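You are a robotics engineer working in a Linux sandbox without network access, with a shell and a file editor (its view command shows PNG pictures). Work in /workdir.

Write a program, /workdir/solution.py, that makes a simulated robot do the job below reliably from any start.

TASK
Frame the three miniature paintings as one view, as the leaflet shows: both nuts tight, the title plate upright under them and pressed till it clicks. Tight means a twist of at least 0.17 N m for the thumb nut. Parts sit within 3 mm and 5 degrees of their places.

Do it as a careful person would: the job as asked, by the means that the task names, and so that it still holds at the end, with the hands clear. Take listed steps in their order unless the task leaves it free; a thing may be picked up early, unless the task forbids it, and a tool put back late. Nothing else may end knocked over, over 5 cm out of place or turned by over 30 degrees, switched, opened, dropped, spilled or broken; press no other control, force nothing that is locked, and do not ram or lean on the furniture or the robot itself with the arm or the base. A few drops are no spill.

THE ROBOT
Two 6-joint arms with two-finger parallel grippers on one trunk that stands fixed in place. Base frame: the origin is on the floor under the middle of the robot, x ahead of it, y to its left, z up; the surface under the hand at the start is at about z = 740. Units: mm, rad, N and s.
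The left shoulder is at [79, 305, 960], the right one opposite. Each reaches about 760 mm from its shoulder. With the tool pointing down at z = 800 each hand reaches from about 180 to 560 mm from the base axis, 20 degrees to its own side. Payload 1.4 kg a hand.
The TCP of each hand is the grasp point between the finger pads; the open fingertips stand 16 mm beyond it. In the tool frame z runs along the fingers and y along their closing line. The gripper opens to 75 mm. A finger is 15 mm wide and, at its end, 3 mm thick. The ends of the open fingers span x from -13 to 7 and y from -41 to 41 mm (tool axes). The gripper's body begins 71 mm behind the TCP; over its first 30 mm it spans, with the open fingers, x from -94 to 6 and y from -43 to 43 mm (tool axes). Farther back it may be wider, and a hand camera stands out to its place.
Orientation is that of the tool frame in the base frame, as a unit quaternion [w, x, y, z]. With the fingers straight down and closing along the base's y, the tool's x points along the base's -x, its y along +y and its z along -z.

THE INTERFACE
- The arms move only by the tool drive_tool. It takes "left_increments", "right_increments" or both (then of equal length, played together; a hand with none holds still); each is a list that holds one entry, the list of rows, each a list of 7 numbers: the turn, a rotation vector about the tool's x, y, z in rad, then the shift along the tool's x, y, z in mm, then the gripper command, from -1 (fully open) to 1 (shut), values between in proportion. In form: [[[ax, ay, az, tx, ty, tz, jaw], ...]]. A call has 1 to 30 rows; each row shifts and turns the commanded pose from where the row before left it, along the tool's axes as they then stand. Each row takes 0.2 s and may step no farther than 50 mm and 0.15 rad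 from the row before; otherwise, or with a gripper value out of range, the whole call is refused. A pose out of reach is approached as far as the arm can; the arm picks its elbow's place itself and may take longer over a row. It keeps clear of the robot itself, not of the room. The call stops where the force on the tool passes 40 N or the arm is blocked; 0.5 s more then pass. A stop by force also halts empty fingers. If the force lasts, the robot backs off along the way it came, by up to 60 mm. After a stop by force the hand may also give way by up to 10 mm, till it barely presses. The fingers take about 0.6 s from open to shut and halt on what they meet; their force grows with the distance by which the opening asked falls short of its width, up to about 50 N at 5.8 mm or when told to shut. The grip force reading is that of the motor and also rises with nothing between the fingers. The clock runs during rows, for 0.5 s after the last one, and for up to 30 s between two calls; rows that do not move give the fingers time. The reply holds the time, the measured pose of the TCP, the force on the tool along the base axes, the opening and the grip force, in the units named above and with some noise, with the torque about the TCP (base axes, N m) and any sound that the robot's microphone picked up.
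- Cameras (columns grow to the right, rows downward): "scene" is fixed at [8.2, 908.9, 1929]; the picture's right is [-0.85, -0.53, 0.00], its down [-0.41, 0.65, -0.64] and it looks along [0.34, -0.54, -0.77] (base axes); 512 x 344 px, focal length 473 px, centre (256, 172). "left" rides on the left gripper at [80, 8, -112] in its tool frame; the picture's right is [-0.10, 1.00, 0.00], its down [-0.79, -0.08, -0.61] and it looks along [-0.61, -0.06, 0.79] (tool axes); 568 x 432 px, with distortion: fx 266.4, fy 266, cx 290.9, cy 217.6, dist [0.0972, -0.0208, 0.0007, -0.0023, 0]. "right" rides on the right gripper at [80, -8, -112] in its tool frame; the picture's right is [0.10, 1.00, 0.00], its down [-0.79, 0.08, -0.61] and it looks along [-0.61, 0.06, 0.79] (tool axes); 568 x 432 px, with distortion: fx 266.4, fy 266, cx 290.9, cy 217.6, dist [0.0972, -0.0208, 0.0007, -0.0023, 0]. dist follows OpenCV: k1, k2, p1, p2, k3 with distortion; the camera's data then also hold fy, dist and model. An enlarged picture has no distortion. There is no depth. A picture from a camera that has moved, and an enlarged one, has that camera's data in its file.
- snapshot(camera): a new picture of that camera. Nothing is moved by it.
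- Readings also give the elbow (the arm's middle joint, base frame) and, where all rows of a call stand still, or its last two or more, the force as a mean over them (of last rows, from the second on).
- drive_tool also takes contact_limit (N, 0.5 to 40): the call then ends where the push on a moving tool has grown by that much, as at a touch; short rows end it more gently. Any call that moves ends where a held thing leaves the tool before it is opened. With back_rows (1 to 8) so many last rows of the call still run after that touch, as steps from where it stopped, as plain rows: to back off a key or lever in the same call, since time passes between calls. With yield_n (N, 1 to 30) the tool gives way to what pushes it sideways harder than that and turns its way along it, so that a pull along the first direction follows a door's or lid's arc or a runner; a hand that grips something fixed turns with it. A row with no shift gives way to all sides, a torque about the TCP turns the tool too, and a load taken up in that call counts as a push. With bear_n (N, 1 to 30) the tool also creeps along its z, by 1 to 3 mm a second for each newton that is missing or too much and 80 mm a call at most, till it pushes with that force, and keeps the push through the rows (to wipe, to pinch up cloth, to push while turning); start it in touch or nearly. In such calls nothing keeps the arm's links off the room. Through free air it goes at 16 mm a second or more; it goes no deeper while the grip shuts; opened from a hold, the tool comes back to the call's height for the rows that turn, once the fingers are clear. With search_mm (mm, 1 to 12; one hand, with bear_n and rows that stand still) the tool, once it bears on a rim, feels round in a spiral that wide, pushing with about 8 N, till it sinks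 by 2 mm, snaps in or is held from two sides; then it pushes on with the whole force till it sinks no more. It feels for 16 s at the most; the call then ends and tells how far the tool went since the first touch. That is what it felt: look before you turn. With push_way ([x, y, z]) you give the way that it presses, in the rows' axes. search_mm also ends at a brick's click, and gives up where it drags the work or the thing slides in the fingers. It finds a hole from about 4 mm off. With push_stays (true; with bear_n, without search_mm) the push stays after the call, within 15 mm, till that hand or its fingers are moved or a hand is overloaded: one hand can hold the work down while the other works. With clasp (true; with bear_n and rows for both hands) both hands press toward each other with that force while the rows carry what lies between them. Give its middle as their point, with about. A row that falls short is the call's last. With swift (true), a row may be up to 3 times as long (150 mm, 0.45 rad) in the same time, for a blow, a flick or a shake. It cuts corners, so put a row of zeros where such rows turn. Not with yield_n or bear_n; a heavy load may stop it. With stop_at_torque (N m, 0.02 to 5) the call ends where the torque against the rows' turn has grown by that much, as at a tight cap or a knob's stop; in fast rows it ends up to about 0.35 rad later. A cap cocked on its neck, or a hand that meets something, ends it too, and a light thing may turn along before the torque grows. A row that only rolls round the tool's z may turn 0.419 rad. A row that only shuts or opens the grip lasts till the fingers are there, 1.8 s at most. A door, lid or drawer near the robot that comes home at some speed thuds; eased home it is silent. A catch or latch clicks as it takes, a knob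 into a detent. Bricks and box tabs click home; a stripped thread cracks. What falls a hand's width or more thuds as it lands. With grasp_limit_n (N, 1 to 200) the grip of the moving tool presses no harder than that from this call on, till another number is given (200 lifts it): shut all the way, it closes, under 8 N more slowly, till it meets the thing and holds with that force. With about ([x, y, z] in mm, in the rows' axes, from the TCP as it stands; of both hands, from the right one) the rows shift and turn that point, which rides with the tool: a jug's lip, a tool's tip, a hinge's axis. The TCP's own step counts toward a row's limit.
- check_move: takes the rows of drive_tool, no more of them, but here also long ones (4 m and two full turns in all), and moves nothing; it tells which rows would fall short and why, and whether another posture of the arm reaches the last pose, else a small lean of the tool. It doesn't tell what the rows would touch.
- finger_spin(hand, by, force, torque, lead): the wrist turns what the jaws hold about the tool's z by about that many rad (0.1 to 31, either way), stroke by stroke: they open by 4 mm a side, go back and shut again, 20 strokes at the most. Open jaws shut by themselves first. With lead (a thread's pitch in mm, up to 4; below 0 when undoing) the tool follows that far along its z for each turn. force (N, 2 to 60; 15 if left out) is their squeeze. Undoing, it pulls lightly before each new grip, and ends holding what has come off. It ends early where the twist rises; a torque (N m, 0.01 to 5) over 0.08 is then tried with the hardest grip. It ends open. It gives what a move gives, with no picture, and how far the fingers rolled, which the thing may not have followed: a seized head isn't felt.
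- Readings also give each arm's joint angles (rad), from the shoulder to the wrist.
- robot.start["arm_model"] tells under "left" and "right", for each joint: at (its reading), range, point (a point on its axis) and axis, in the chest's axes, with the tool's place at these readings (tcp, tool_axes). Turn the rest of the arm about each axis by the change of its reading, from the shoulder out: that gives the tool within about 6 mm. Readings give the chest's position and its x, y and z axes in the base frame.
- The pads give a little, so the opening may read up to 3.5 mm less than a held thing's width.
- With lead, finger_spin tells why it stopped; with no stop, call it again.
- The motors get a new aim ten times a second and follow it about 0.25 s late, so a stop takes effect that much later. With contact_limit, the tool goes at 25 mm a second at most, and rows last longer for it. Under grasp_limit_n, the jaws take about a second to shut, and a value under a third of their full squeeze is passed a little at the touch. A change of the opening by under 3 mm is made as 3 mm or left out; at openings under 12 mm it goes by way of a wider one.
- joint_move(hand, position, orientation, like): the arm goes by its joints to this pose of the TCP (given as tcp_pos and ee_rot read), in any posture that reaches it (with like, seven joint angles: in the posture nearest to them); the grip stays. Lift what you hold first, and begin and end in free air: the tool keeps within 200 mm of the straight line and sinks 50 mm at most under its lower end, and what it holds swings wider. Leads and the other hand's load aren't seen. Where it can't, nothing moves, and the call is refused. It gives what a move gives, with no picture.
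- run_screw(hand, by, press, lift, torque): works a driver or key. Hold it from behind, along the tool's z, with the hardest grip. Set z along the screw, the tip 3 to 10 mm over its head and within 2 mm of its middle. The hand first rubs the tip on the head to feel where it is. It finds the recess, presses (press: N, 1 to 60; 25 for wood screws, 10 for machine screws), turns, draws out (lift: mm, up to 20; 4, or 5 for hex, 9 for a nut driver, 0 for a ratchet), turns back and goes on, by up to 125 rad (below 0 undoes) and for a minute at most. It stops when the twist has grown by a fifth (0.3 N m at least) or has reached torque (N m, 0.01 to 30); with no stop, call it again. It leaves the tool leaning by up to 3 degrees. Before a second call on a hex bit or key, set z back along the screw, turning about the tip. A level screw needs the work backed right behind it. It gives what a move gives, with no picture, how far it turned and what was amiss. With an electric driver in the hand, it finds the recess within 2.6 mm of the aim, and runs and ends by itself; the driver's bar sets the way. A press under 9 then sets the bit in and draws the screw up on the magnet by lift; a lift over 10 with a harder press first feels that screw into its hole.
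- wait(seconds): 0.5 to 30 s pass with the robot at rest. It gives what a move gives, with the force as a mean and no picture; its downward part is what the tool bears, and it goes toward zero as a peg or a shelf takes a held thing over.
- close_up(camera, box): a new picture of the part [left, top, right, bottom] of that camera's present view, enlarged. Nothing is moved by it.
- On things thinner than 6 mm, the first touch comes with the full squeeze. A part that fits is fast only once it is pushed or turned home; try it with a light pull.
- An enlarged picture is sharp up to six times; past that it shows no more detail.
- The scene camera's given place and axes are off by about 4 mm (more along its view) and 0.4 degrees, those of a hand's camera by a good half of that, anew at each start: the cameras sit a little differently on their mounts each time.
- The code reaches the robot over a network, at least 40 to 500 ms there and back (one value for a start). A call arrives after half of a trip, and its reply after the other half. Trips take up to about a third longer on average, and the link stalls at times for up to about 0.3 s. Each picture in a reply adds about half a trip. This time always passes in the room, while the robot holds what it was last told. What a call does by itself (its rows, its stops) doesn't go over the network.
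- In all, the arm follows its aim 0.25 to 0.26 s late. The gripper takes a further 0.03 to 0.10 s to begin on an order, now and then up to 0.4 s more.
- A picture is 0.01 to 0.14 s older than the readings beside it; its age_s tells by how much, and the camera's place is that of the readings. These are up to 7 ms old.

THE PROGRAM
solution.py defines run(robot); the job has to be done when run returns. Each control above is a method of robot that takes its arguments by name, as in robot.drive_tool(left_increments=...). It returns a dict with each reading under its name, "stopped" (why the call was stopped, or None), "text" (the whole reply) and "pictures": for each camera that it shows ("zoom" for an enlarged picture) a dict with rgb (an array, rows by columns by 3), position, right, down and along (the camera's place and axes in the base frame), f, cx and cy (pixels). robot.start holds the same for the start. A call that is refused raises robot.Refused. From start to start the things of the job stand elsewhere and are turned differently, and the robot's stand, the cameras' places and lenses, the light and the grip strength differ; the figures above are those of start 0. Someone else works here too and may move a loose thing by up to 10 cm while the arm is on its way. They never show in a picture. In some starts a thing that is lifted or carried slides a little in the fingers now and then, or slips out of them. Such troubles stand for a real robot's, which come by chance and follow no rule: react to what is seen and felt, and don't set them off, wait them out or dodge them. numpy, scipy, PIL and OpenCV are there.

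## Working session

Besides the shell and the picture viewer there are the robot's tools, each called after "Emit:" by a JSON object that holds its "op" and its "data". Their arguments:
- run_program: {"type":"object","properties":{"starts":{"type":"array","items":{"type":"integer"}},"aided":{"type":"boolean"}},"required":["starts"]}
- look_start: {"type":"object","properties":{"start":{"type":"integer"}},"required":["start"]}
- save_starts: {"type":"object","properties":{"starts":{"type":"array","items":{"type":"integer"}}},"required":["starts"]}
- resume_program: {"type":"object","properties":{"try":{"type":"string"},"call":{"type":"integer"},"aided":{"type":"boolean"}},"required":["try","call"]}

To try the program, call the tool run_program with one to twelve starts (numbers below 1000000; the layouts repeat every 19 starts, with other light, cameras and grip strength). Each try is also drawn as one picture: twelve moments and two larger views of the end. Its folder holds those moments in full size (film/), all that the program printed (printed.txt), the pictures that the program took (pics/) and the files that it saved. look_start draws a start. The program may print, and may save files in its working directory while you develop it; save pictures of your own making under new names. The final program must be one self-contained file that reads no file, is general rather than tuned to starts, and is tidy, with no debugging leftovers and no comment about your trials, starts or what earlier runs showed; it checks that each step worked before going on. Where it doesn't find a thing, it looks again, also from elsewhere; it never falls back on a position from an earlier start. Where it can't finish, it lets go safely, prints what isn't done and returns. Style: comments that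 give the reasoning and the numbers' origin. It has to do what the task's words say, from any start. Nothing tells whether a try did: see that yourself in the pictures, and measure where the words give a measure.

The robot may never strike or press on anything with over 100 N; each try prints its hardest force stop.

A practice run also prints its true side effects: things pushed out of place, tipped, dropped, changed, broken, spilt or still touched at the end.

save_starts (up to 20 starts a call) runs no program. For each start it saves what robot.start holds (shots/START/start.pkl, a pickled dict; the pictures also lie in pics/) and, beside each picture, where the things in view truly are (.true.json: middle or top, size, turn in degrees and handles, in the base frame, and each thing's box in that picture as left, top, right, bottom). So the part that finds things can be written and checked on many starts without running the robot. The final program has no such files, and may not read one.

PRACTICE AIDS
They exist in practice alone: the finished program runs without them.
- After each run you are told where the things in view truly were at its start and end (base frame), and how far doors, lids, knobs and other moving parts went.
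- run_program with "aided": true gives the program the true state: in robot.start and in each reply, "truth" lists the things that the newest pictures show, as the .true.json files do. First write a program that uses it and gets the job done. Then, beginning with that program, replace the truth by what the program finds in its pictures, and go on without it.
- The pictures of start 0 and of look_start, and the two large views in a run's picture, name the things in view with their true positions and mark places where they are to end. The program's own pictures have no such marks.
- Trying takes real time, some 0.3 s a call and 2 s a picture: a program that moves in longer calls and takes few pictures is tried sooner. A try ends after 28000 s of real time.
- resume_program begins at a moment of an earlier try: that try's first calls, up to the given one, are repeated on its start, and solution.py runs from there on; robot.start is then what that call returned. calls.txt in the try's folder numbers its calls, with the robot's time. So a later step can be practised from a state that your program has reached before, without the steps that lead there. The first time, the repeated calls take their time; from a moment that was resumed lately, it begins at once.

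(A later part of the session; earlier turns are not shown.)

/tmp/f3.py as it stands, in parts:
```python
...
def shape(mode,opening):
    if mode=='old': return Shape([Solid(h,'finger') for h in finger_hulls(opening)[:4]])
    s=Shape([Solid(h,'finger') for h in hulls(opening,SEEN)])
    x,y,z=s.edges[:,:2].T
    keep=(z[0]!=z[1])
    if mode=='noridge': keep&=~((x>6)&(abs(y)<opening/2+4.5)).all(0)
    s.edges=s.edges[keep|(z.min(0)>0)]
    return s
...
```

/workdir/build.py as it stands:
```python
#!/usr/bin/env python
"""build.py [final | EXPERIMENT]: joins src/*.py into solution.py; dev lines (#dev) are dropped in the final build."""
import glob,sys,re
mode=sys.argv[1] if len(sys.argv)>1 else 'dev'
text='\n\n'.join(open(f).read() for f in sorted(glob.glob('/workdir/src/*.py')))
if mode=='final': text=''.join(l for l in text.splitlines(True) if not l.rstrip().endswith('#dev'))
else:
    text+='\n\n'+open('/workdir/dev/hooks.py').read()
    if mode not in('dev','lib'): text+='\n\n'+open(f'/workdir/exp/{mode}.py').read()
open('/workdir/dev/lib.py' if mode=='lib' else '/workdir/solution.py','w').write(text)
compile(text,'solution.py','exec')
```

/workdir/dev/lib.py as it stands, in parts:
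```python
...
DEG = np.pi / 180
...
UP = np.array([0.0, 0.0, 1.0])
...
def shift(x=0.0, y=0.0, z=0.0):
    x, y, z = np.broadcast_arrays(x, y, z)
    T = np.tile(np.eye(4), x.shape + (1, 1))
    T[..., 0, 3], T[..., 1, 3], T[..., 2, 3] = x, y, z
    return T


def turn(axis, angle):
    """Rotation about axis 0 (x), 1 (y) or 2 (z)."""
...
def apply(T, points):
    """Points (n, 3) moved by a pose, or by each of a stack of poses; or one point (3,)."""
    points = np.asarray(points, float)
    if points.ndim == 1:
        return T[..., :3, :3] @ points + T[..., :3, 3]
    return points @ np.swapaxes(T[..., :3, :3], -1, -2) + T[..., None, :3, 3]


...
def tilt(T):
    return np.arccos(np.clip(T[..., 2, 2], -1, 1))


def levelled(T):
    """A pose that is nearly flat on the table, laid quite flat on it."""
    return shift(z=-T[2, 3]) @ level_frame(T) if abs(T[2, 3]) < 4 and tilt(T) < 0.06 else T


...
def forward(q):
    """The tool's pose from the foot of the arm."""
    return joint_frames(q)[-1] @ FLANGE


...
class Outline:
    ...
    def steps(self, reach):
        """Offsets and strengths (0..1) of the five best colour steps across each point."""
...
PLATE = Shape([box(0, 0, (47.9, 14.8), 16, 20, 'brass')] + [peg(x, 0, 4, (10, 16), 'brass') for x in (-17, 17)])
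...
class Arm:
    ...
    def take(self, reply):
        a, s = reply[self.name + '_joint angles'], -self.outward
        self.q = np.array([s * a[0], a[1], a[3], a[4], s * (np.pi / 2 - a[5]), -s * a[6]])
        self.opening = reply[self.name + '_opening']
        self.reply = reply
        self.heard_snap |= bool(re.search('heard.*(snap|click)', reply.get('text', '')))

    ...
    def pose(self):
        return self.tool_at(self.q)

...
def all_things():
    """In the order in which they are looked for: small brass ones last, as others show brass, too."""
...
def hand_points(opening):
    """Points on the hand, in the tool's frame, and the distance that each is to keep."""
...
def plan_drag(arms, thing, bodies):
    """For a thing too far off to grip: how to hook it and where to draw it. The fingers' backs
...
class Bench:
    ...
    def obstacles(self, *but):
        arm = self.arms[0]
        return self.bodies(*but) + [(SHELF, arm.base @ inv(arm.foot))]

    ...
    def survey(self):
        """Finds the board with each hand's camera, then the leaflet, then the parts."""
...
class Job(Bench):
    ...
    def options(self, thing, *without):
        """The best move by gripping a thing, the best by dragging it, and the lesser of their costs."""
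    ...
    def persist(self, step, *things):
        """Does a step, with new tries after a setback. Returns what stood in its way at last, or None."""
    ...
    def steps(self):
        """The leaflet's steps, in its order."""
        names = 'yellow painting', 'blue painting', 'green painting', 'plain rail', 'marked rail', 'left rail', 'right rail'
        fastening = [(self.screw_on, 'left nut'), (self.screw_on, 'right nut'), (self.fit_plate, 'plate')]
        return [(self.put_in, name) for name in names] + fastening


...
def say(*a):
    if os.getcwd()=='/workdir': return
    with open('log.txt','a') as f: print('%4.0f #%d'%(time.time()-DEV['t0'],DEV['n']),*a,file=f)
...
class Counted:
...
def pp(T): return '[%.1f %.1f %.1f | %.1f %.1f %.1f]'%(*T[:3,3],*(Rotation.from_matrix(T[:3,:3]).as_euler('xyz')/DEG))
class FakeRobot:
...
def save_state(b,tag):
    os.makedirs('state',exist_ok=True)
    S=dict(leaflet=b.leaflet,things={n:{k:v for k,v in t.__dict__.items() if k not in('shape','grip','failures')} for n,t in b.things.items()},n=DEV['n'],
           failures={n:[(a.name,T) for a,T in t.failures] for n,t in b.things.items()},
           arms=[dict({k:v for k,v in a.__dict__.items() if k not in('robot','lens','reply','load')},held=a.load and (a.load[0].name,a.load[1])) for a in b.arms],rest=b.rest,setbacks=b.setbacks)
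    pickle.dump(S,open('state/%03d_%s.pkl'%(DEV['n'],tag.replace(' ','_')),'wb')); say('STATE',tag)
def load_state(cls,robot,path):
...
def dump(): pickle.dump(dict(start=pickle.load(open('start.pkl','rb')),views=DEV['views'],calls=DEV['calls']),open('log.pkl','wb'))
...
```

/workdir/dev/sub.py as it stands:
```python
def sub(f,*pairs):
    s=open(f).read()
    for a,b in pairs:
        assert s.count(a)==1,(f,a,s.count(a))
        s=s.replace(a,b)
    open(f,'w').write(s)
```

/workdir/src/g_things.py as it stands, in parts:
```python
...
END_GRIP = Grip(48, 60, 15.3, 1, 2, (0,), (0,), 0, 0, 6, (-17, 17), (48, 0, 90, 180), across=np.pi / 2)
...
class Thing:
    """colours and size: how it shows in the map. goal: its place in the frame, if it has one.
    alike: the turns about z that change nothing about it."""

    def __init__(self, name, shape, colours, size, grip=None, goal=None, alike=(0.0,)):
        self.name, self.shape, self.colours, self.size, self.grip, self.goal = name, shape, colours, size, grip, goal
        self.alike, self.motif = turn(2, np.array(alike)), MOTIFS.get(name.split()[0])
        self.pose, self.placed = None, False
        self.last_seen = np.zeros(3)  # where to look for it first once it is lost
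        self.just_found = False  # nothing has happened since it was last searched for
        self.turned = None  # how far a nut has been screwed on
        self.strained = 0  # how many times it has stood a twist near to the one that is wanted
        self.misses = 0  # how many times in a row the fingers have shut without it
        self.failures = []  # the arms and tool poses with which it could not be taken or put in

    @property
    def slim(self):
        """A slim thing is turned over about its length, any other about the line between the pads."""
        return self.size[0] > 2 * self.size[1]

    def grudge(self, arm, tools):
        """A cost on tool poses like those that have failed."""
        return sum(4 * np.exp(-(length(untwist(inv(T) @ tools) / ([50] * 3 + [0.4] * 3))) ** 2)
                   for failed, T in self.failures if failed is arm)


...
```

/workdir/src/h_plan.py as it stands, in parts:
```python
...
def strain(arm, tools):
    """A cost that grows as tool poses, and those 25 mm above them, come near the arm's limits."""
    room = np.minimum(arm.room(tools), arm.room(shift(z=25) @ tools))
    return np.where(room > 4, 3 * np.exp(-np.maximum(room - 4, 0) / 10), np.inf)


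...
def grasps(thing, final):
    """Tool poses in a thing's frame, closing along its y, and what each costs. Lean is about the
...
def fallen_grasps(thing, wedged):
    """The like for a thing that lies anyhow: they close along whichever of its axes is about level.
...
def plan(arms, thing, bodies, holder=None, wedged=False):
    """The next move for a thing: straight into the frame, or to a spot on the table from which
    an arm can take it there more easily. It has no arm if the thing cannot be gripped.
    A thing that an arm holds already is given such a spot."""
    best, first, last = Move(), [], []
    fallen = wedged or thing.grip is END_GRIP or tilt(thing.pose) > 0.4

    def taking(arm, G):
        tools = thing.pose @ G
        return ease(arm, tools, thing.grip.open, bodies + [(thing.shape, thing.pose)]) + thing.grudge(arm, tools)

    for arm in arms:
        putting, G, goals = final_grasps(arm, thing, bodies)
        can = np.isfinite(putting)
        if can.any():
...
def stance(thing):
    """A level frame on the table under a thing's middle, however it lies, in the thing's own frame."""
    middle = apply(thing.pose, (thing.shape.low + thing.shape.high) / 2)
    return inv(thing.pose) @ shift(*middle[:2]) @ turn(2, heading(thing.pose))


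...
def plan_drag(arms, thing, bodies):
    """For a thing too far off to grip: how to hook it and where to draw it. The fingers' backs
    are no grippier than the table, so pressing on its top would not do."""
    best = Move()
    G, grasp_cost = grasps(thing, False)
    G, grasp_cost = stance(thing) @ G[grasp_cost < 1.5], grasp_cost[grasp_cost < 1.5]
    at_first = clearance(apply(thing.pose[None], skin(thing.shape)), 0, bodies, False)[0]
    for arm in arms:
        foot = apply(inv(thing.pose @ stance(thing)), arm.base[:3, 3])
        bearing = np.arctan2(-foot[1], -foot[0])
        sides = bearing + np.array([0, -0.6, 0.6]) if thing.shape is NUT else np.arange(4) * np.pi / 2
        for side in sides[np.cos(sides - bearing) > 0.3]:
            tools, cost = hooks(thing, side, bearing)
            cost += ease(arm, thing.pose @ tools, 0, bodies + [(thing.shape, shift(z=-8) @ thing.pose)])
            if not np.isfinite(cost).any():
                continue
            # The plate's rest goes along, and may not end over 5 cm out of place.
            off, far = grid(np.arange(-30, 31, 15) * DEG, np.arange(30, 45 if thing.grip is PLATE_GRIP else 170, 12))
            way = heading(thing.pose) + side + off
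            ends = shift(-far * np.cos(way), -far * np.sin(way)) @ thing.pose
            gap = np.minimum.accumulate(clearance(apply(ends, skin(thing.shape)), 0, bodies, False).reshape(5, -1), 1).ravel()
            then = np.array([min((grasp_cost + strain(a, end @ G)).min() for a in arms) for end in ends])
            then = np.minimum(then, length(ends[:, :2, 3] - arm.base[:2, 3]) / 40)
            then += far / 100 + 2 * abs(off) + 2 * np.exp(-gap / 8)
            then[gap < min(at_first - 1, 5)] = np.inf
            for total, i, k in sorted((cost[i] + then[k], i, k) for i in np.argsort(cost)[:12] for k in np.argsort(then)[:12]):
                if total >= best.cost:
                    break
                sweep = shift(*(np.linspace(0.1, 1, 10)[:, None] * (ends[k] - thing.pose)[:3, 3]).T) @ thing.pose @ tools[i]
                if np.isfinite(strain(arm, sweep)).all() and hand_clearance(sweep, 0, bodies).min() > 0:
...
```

```bash
cd /workdir; ls runs/049_start1031/state; cat > /tmp/d1.py <<'E'
import sys,time,glob,importlib.util; sys.path.insert(0,'/workdir/dev')
from lib import *
spec=importlib.util.spec_from_file_location('old','/workdir/bak/solution_047.py'); old=importlib.util.module_from_spec(spec); spec.loader.exec_module(old)
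path=glob.glob('/workdir/runs/049_start1031/state/*survey.pkl')[0]
import os; os.chdir('/tmp')
b=load_state(Job,FakeRobot(None),path)
# same drags as before for level things
for n in ('left nut','plain rail','marked rail','plate','green painting'):
    t=b.things[n]; t.pose=levelled(t.pose); o=old.all_things()[n]; o.pose=t.pose
    A=plan_drag(b.arms,t,b.obstacles(t)); B=old.plan_drag(b.arms,o,b.obstacles(t))
    print(n,A.cost,B.cost,A.arm and B.arm and abs(A.grasp-B.grasp).max(),A.arm and B.arm and abs(A.to-B.to).max())
for n,t in b.things.items():
    if 'nut' not in n and n!='plate': t.pose=t.goal; t.placed=True
t=b.things['left nut']; P=t.pose.copy(); print(pp(P))
for d in (0,-30,-60):
  for lay in (90,44,180):
    for spin in (0,45,90,135,200,270) if lay!=180 else (0,):
        R=turn(2,spin*DEG)@turn(0,lay*DEG); t.pose=shift(P[0,3]+17,P[1,3]-4+d,-apply(R,t.shape.points)[:,2].min())@R
        t0=time.time(); m,p,e=b.options(t)
        print(d,lay,spin,'take %.1f pull %.1f'%(m.taking,p.cost),p.arm and ((p.to-t.pose)[:2,3],'tipz %.1f'%apply(t.pose@p.grasp,hand_points(0)[0])[:,2].min()),'%.1fs'%(time.time()-t0))
E
./py /tmp/d1.py
cat > exp/side.py <<'E'
def run(robot):
    import glob
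    robot=Counted(robot); live=robot.start
    b=load_state(Job,robot,glob.glob('/workdir/runs/049_start1031/state/*survey.pkl')[0])
    for n,t in b.things.items():
        if 'nut' not in n and n!='plate': t.pose=t.goal; t.placed=True
    t=b.things['left nut']; t.last_seen=t.pose[:3,3]; t.pose=None
    for a in b.arms:
        q=Rotation.from_matrix(a.aim[:3,:3]).as_quat()
        r=robot.joint_move(hand=a.name,position=a.aim[:3,3].tolist(),orientation=[q[3],*q[:3]]); a.take(r); say('sync',(a.foot@forward(a.q)-a.aim)[:3,3])
    trouble=None
    try:
        for step,n in b.steps():
            t=b.things[n]
            if trouble or t.placed or n!='left nut': continue
            say('=====',n); trouble=b.persist(step,t); save_state(b,n)
        b.persist(b.withdraw)
        print(*[l[:170].rstrip()+'\n' for l in open('log.txt') if any(k in l for k in('sync','DRAG','LIE','PLAN','SETBACK','gripped','turns'))],sep='')
        print('GAVE UP %s'%trouble if trouble else 'Done.')
    finally: dump(); save_state(b,'end')
E
./build.py side
```

```text
043_survey.pkl
left nut 3.0116997371200993 3.0146679944820445 0.06959908988246255 0.0
plain rail inf inf None None
marked rail inf inf None None
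plate 0.7449879760118578 0.7449879760118578 7.105427357601002e-15 0.0
green painting 0.8145576197576816 0.8145576197576816 2.220446049250313e-16 0.0
[-439.3 217.6 0.0 | 0.0 0.0 -0.1]
0 90 0 take inf pull 2.3 (array([ 17.83, -24.13]), 'tipz 16.5') 0.6s
0 90 45 take inf pull 2.3 (array([ 17.65, -24.26]), 'tipz 16.5') 0.6s
0 90 90 take inf pull 2.5 (array([ 17.57, -24.31]), 'tipz 16.5') 0.6s
0 90 135 take inf pull 2.7 (array([ 24.7 , -33.97]), 'tipz 15.2') 0.6s
0 90 200 take inf pull 2.7 (array([ 25.05, -33.71]), 'tipz 15.2') 0.6s
0 90 270 take inf pull 2.6 (array([-15.78, -25.52]), 'tipz 16.5') 0.6s
0 44 0 take inf pull 2.4 (array([ 17.83, -24.13]), 'tipz 15.4') 0.6s
0 44 45 take inf pull 2.4 (array([ 17.7 , -24.22]), 'tipz 15.4') 0.6s
0 44 90 take inf pull 2.5 (array([ 17.65, -24.26]), 'tipz 15.9') 0.6s
0 44 135 take inf pull 2.7 (array([ 24.77, -33.92]), 'tipz 14.6') 0.6s
0 44 200 take inf pull 2.7 (array([ 25.02, -33.73]), 'tipz 14.6') 0.5s
0 44 270 take inf pull 2.6 (array([-15.86, -25.47]), 'tipz 15.9') 0.6s
0 180 0 take inf pull 2.6 (array([ 17.82, -24.13]), 'tipz 7.5') 0.6s
-30 90 0 take 1.4 pull inf None 0.5s
-30 90 45 take inf pull 1.8 (array([ 17.68, -24.23]), 'tipz 12.6') 0.6s
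-30 90 90 take inf pull 1.9 (array([ 17.6 , -24.29]), 'tipz 14.3') 0.6s
-30 90 135 take inf pull 1.9 (array([-16.19, -25.26]), 'tipz 14.3') 0.6s
-30 90 200 take 12.1 pull 2.0 (array([ 17.94, -24.05]), 'tipz 14.3') 0.9s
-30 90 270 take inf pull 1.9 (array([-15.73, -25.55]), 'tipz 14.3') 0.7s
-30 44 0 take 2.7 pull inf None 0.6s
-30 44 45 take inf pull 1.8 (array([ 17.74, -24.19]), 'tipz 13.7') 0.7s
-30 44 90 take inf pull 1.9 (array([ 17.68, -24.24]), 'tipz 13.7') 0.7s
-30 44 135 take inf pull 1.9 (array([-16.13, -25.29]), 'tipz 13.7') 0.7s
-30 44 200 take 4.7 pull inf None 0.5s
-30 44 270 take inf pull 1.9 (array([-15.81, -25.5 ]), 'tipz 13.7') 0.7s
-30 180 0 take 12.4 pull 1.9 (array([ 17.86, -24.11]), 'tipz 5.3') 1.0s
-60 90 0 take 0.8 pull inf None 0.6s
-60 90 45 take 1.7 pull inf None 0.6s
-60 90 90 take inf pull 1.4 (array([ 17.63, -24.27]), 'tipz 10.3') 0.8s
-60 90 135 take inf pull 1.5 (array([-16.16, -25.28]), 'tipz 11.8') 0.8s
-60 90 200 take 9.3 pull 1.6 (array([ 17.98, -24.01]), 'tipz 12.6') 1.0s
-60 90 270 take inf pull 1.5 (array([-15.67, -25.58]), 'tipz 10.3') 0.7s
-60 44 0 take 0.8 pull inf None 0.6s
-60 44 45 take 1.2 pull inf None 0.3s
-60 44 90 take inf pull 1.5 (array([ 17.72, -24.21]), 'tipz 9.7') 0.8s
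-60 44 135 take 3.5 pull inf None 0.6s
-60 44 200 take 2.8 pull inf None 0.6s
-60 44 270 take inf pull 1.5 (array([ 18.09, -23.93]), 'tipz 9.7') 0.8s
-60 180 0 take 11.7 pull 1.5 (array([ 17.9 , -24.07]), 'tipz 3.0') 1.1s
```

```bash
cd /workdir; cat > /tmp/e4.py <<'E'
import sys; sys.path.insert(0,'/workdir/dev')
from sub import sub
sub('/workdir/src/h_plan.py',
('''    G, grasp_cost = grasps(thing, False)
    G, grasp_cost = stance(thing) @ G[grasp_cost < 1.5], grasp_cost[grasp_cost < 1.5]
''','''    G, grasp_cost = fallen_grasps(thing, False) if thing.fallen else grasps(thing, False)
    plain = grasp_cost < grasp_cost.min(initial=np.inf) + 1.5
    G, grasp_cost = G[plain], grasp_cost[plain]
'''),
("min((grasp_cost + strain(a, end @ G)).min() for a in arms)","min((grasp_cost + strain(a, end @ G)).min(initial=np.inf) for a in arms)"),
("    fallen = wedged or thing.grip is END_GRIP or tilt(thing.pose) > 0.4\n","    fallen = wedged or thing.fallen\n"))
sub('/workdir/src/g_things.py',
('''    def grudge(self''','''    @property
    def fallen(self):
        """Whether it lies otherwise than it does in the frame."""
        return self.grip is END_GRIP or tilt(self.pose) > 0.4

    def grudge(self'''))
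E
./py /tmp/e4.py; ./build.py lib; sed -i 's/for d in (0,-30,-60)/for d in (0,-60)/' /tmp/d1.py; cat >> /tmp/d1.py <<'E'
for n in 'plain rail','left rail','plate':
  t=b.things[n]; t.placed=False; b.things['left nut'].pose=None
  if n=='plate': t.shape=PLATE; t.grip=END_GRIP
  for lay in (90,180):
    for spin in (0,60,120):
        R=turn(2,spin*DEG)@turn(0,lay*DEG); t.pose=shift(P[0,3]+17,P[1,3]+15,-apply(R,t.shape.points)[:,2].min())@R
        t0=time.time(); m,p,e=b.options(t)
        print(n,lay,spin,'take %.1f pull %.1f'%(m.taking,p.cost),p.arm and ((p.to-t.pose)[:2,3],'tipz %.1f'%apply(t.pose@p.grasp,hand_points(0)[0])[:,2].min()),'%.1fs'%(time.time()-t0))
  t.pose=t.goal
E
./py /tmp/d1.py; ./build.py side
```

```text
left nut 3.0116997371200993 3.0146679944820445 0.06959908988246255 0.0
plain rail inf inf None None
marked rail inf inf None None
plate 0.7449879760118578 0.7449879760118578 7.105427357601002e-15 0.0
green painting 0.8145576197576816 0.8145576197576816 2.220446049250313e-16 0.0
[-439.3 217.6 0.0 | 0.0 0.0 -0.1]
0 90 0 take inf pull 2.3 (array([ 17.83, -24.13]), 'tipz 16.5') 0.5s
0 90 45 take inf pull 2.8 (array([-48.64, -75.72]), 'tipz 16.5') 0.5s
0 90 90 take inf pull 3.6 (array([ 45.69, -63.22]), 'tipz 16.5') 0.5s
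0 90 135 take inf pull 3.2 (array([ 67.04, -92.21]), 'tipz 15.2') 0.5s
0 90 200 take inf pull 2.8 (array([ 32.21, -43.34]), 'tipz 15.2') 0.5s
0 90 270 take inf pull 3.6 (array([ -78.89, -127.58]), 'tipz 16.5') 0.5s
0 44 0 take inf pull 2.4 (array([ 17.83, -24.13]), 'tipz 15.4') 0.6s
0 44 45 take inf pull 2.9 (array([-48.48, -75.83]), 'tipz 15.9') 0.6s
0 44 90 take inf pull 3.5 (array([   3.99, -137.94]), 'tipz 17.2') 0.6s
0 44 135 take inf pull 3.2 (array([ 67.24, -92.06]), 'tipz 14.6') 0.5s
0 44 200 take inf pull 2.8 (array([ 32.17, -43.37]), 'tipz 14.6') 0.6s
0 44 270 take inf pull 3.5 (array([   5.94, -137.87]), 'tipz 17.2') 0.6s
0 180 0 take inf pull 2.6 (array([ 17.82, -24.13]), 'tipz 7.5') 0.7s
-60 90 0 take 0.8 pull inf None 0.7s
-60 90 45 take 1.7 pull inf None 0.6s
-60 90 90 take inf pull 2.3 (array([-42.2, -65.6]), 'tipz 10.3') 0.7s
-60 90 135 take inf pull 1.9 (array([ 24.79, -33.9 ]), 'tipz 12.6') 0.7s
-60 90 200 take 9.3 pull 1.6 (array([ 17.98, -24.01]), 'tipz 12.6') 1.0s
-60 90 270 take inf pull 2.3 (array([-40.73, -66.52]), 'tipz 10.3') 0.7s
-60 44 0 take 0.8 pull inf None 0.7s
-60 44 45 take 1.2 pull inf None 0.3s
-60 44 90 take inf pull 2.2 (array([-16.15, -25.28]), 'tipz 9.7') 0.7s
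-60 44 135 take 3.5 pull inf None 0.6s
-60 44 200 take 2.8 pull inf None 0.6s
-60 44 270 take inf pull 2.2 (array([  3.68, -77.91]), 'tipz 13.4') 0.7s
-60 180 0 take 11.7 pull 1.5 (array([ 17.9 , -24.07]), 'tipz 3.0') 1.3s
plain rail 90 0 take inf pull inf None 0.9s
plain rail 90 60 take 6.1 pull inf None 2.0s
plain rail 90 120 take 6.2 pull inf None 2.0s
plain rail 180 0 take inf pull inf None 0.9s
plain rail 180 60 take 25.1 pull 3.6 (array([ 36.37, -21.  ]), 'tipz 10.9') 2.5s
plain rail 180 120 take 23.6 pull 2.9 (array([-57.16, -33.  ]), 'tipz 3.0') 2.5s
left rail 90 0 take inf pull 17.0 (array([   0., -162.]), 'tipz 17.7') 0.6s
left rail 90 60 take 12.9 pull 2.7 (array([ 46.77, -27.  ]), 'tipz 3.0') 1.3s
left rail 90 120 take 13.8 pull 3.1 (array([-57.16, -33.  ]), 'tipz 13.5') 1.1s
left rail 180 0 take inf pull 17.4 (array([   0., -162.]), 'tipz 15.8') 0.5s
left rail 180 60 take inf pull 2.9 (array([ 46.77, -27.  ]), 'tipz 3.0') 0.5s
left rail 180 120 take inf pull 2.7 (array([-46.77, -27.  ]), 'tipz 3.0') 0.5s
plate 90 0 take inf pull 2.7 (array([  0., -30.]), 'tipz 9.5') 0.1s
plate 90 60 take inf pull 4.2 (array([ -75. , -129.9]), 'tipz 9.6') 0.2s
plate 90 120 take inf pull 5.2 (array([  81. , -140.3]), 'tipz 9.6') 0.1s
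plate 180 0 take inf pull 3.5 (array([  0., -66.]), 'tipz 5.7') 0.1s
plate 180 60 take inf pull 5.0 (array([ -63.  , -109.12]), 'tipz 5.7') 0.2s
plate 180 120 take inf pull 5.3 (array([  81. , -140.3]), 'tipz 5.4') 0.2s
```

Emit:
{"op": "resume_program", "data": {"try": "048_start1031", "call": 421, "aided": true}}

```text
start 1031: the program ran to its end; ended at 1133 s after 163 calls; force stops 0; side effects: none; picture: runs/050_start1031/film.png
truly, at the start (base frame, mm): miniature painting middle [426.0, 232.0, 748.0], turned 179.0 degrees; miniature painting middle [400.0, -374.0, 748.0], turned -107.0 degrees; miniature painting middle [359.0, 361.0, 748.0], turned -173.0 degrees; marked long frame rail middle [765.0, -482.0, 750.0], turned -32.0 degrees; long frame rail middle [721.0, 393.0, 750.0], turned 176.0 degrees; short frame rail middle [521.0, 164.0, 750.0], turned -175.0 degrees; short frame rail middle [439.0, -289.0, 750.0], turned -10.0 degrees; thumb nut middle [750.0, 340.0, 747.0], turned 74.0 degrees; thumb nut middle [540.0, 329.0, 747.0], turned -103.0 degrees; title plate middle [507.0, -393.0, 755.0], turned -97.0 degrees; plate rest middle [507.0, -393.0, 748.0], turned -97.0 degrees; backing board middle [530.0, -100.0, 767.0], turned -90.0 degrees
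truly, at the end (base frame, mm): miniature painting middle [530.0, -24.0, 763.0], turned -90.0 degrees; miniature painting middle [530.0, -100.0, 763.0], turned -90.0 degrees; miniature painting middle [530.0, -176.0, 763.0], turned -90.0 degrees; marked long frame rail middle [476.0, -99.0, 765.0], turned 90.0 degrees; long frame rail middle [584.0, -100.0, 765.0], turned 90.0 degrees; short frame rail middle [530.0, 40.0, 765.0], turned 180.0 degrees; short frame rail middle [530.0, -240.0, 765.0], turned 0.0 degrees; thumb nut middle [531.0, 40.0, 782.0], turned 38.0 degrees; title plate middle [507.0, -393.0, 755.0], turned -97.0 degrees; plate rest middle [507.0, -393.0, 748.0], turned -97.0 degrees
 961 #44 sync [-0.   -1.63  0.15]
 962 #45 sync [-0.13 -0.28 -0.67]
 987 #53 LIE left nut 0.82 [-417.1 219.8 11.6 | 90.1 0.0 -71.9] tilt 90  0.94(1.15,90) 0.94(1.15,90) 0.94(1.15,90) 0.93(1.15,90) 0.93(1.15,90)
 987 #53 PLAN left nut None
 987 #53 DRAG left nut left 3.6 [ 67.9  -91.58   0.  ]
1024 #64 LIE left nut 0.73 [-353.7 138.9 11.5 | 90.0 -0.0 -64.3] tilt 90 TRUE [ 1. -1.  0.] yaw 115.0 tilt 90 0.84(1.15,90) 0.84(1.15,90) 0.84(1.15,90) 0.83(1.15,90) 0.83
1025 #64 PLAN left nut ('left', False, '7.7', '[2.2 8.3 13.1 | 180.0 65.0 75.0]', '[-360.0 35.0 2.2 | 17.4 -4.6 -120.7]')
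1044 #73 gripped left nut 22.7 [ 0.1   0.56 -0.44]
1086 #87 LIE left nut 0.98 [-358.3 37.0 0.1 | -0.3 0.0 -0.7] tilt 0 TRUE [ 0. -0. -0.] yaw 112.0 tilt 0 1.13(1.15,0) 1.11(1.15,0) 0.52(1.15,45) 0.51(1.15,44) 0.51(1.15,44
1086 #87 PLAN left nut ('left', True, '2.2', '[-0.0 -3.3 21.0 | -180.0 25.0 -90.0]', '[-140.0 0.0 40.8 | 0.0 0.0 36.0]')
1099 #93 gripped left nut 22.7 [ 0.72 -0.36  0.26]
1503 #199 turns 6.024396186660048 [([531.0, 40.0, 782.0], 38.0, 0)]

Done.
```

```bash
cd /workdir; rm -rf bak/src_051; cp -r src bak/src_051; ./build.py final; ./py dev/lint.py | tail -4; cp solution.py bak/solution_051.py; diff bak/solution_047.py solution.py
ls runs/048_start1026/pics | grep png | sed -n 30,75p | tr '\n' ' '
```

```text
unused globals ['INK', 'run']
attrs never stored ['CELL', 'bite', 'cant', 'entry', 'final', 'final_spots', 'floor', 'grasp', 'open', 'play', 'roll', 'spins', 'spots', 'taking', 'to']
attrs never read ['__init__']
long lines []
1023a1024,1028
>     @property
>     def fallen(self):
>         """Whether it lies otherwise than it does in the frame."""
>         return self.grip is END_GRIP or tilt(self.pose) > 0.4
> 
1428c1433
<     fallen = wedged or thing.grip is END_GRIP or tilt(thing.pose) > 0.4
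---
>     fallen = wedged or thing.fallen
1488a1494,1499
> def stance(thing):
>     """A level frame on the table under a thing's middle, however it lies, in the thing's own frame."""
>     middle = apply(thing.pose, (thing.shape.low + thing.shape.high) / 2)
>     return inv(thing.pose) @ shift(*middle[:2]) @ turn(2, heading(thing.pose))
> 
> 
1491,1494c1502,1505
<     (an angle) and the hand leaning toward `bearing`; and what each costs."""
<     top = thing.shape.high[2]
<     across = abs(np.sin(side)) > 0.5 or thing.shape is NUT
<     half, spots = (thing.shape.high[1], thing.grip.spots) if across else (thing.shape.high[0], (0,))
---
>     (an angle in its stance) and the hand leaning toward `bearing`; and what each costs."""
>     frame = stance(thing) @ turn(2, side)
>     half, _, top = apply(inv(frame), thing.shape.points).max(0)
>     spots = thing.grip.spots if abs(np.sin(side)) > 0.5 else (0,)
1505c1516
<     tools = turn(2, side) @ shift(half + over - corner[:, 0], x - corner[:, 1] / 2, resting - corner[:, 2]) @ R
---
>     tools = frame @ shift(half + over - corner[:, 0], x - corner[:, 1] / 2, resting - corner[:, 2]) @ R
1515,1516c1526,1528
<     G, grasp_cost = grasps(thing, False)
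<     G, grasp_cost = G[grasp_cost < 1.5], grasp_cost[grasp_cost < 1.5]
---
>     G, grasp_cost = fallen_grasps(thing, False) if thing.fallen else grasps(thing, False)
>     plain = grasp_cost < grasp_cost.min(initial=np.inf) + 1.5
>     G, grasp_cost = G[plain], grasp_cost[plain]
1519c1531
<         foot = apply(inv(thing.pose), arm.base[:3, 3])
---
>         foot = apply(inv(thing.pose @ stance(thing)), arm.base[:3, 3])
1532c1544
<             then = np.array([min((grasp_cost + strain(a, end @ G)).min() for a in arms) for end in ends])
---
>             then = np.array([min((grasp_cost + strain(a, end @ G)).min(initial=np.inf) for a in arms) for end in ends])
1911c1923
<         depth = apply(thing.pose, thing.shape.high)[2] - apply(hook, hand_points(0)[0])[:, 2].min()
---
>         depth = apply(thing.pose, thing.shape.points)[:, 2].max() - apply(hook, hand_points(0)[0])[:, 2].min()
2023,2025c2035,2040
<         # Drawing the plate near would take its rest along, so that is the last resort.
<         awkward = move.taking > (1e9 if thing.grip is PLATE_GRIP else 3.5) and abs(thing.pose[2, 3]) + tilt(thing.pose) < 1e-6
<         pull = plan_drag(self.arms, thing, bodies) if awkward else Move()
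---
>         # Drawing the plate near would take its rest along, so that is the last resort. A thing that has fallen over
>         # costs twice as much to take wherever it lies; it is drawn only if it does not lean on anything.
>         level = abs(thing.pose[2, 3]) + tilt(thing.pose) < 1e-6
>         awkward = move.taking > (1e9 if thing.grip is PLATE_GRIP else 3.5 if level else 7)
>         free = level or clearance(apply(thing.pose[None], skin(thing.shape)), 2, bodies, table=False)[0] > 0
>         pull = plan_drag(self.arms, thing, bodies) if awkward and free else Move()
072_right.png 074_right.png 077_right.png 079_right.png 081_right.png 084_right.png 088_zoom.png 095_zoom.png 098_zoom.png 099_left.png 102_zoom.png 103_left.png 107_zoom.png 108_left.png 112_left.png 114_left.png 118_zoom.png 133_zoom.png 135_zoom.png 150_right.png 152_zoom.png 154_zoom.png 158_zoom.png 163_zoom.png 167_zoom.png 168_right.png 171_zoom.png 172_right.png 178_zoom.png 179_right.png 182_right.png 185_zoom.png 188_zoom.png 194_zoom.png 204_zoom.png 211_zoom.png 213_zoom.png 214_right.png 217_zoom.png 218_right.png 223_zoom.png 224_right.png 227_zoom.png 228_right.png 234_zoom.png 235_right.png 
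```

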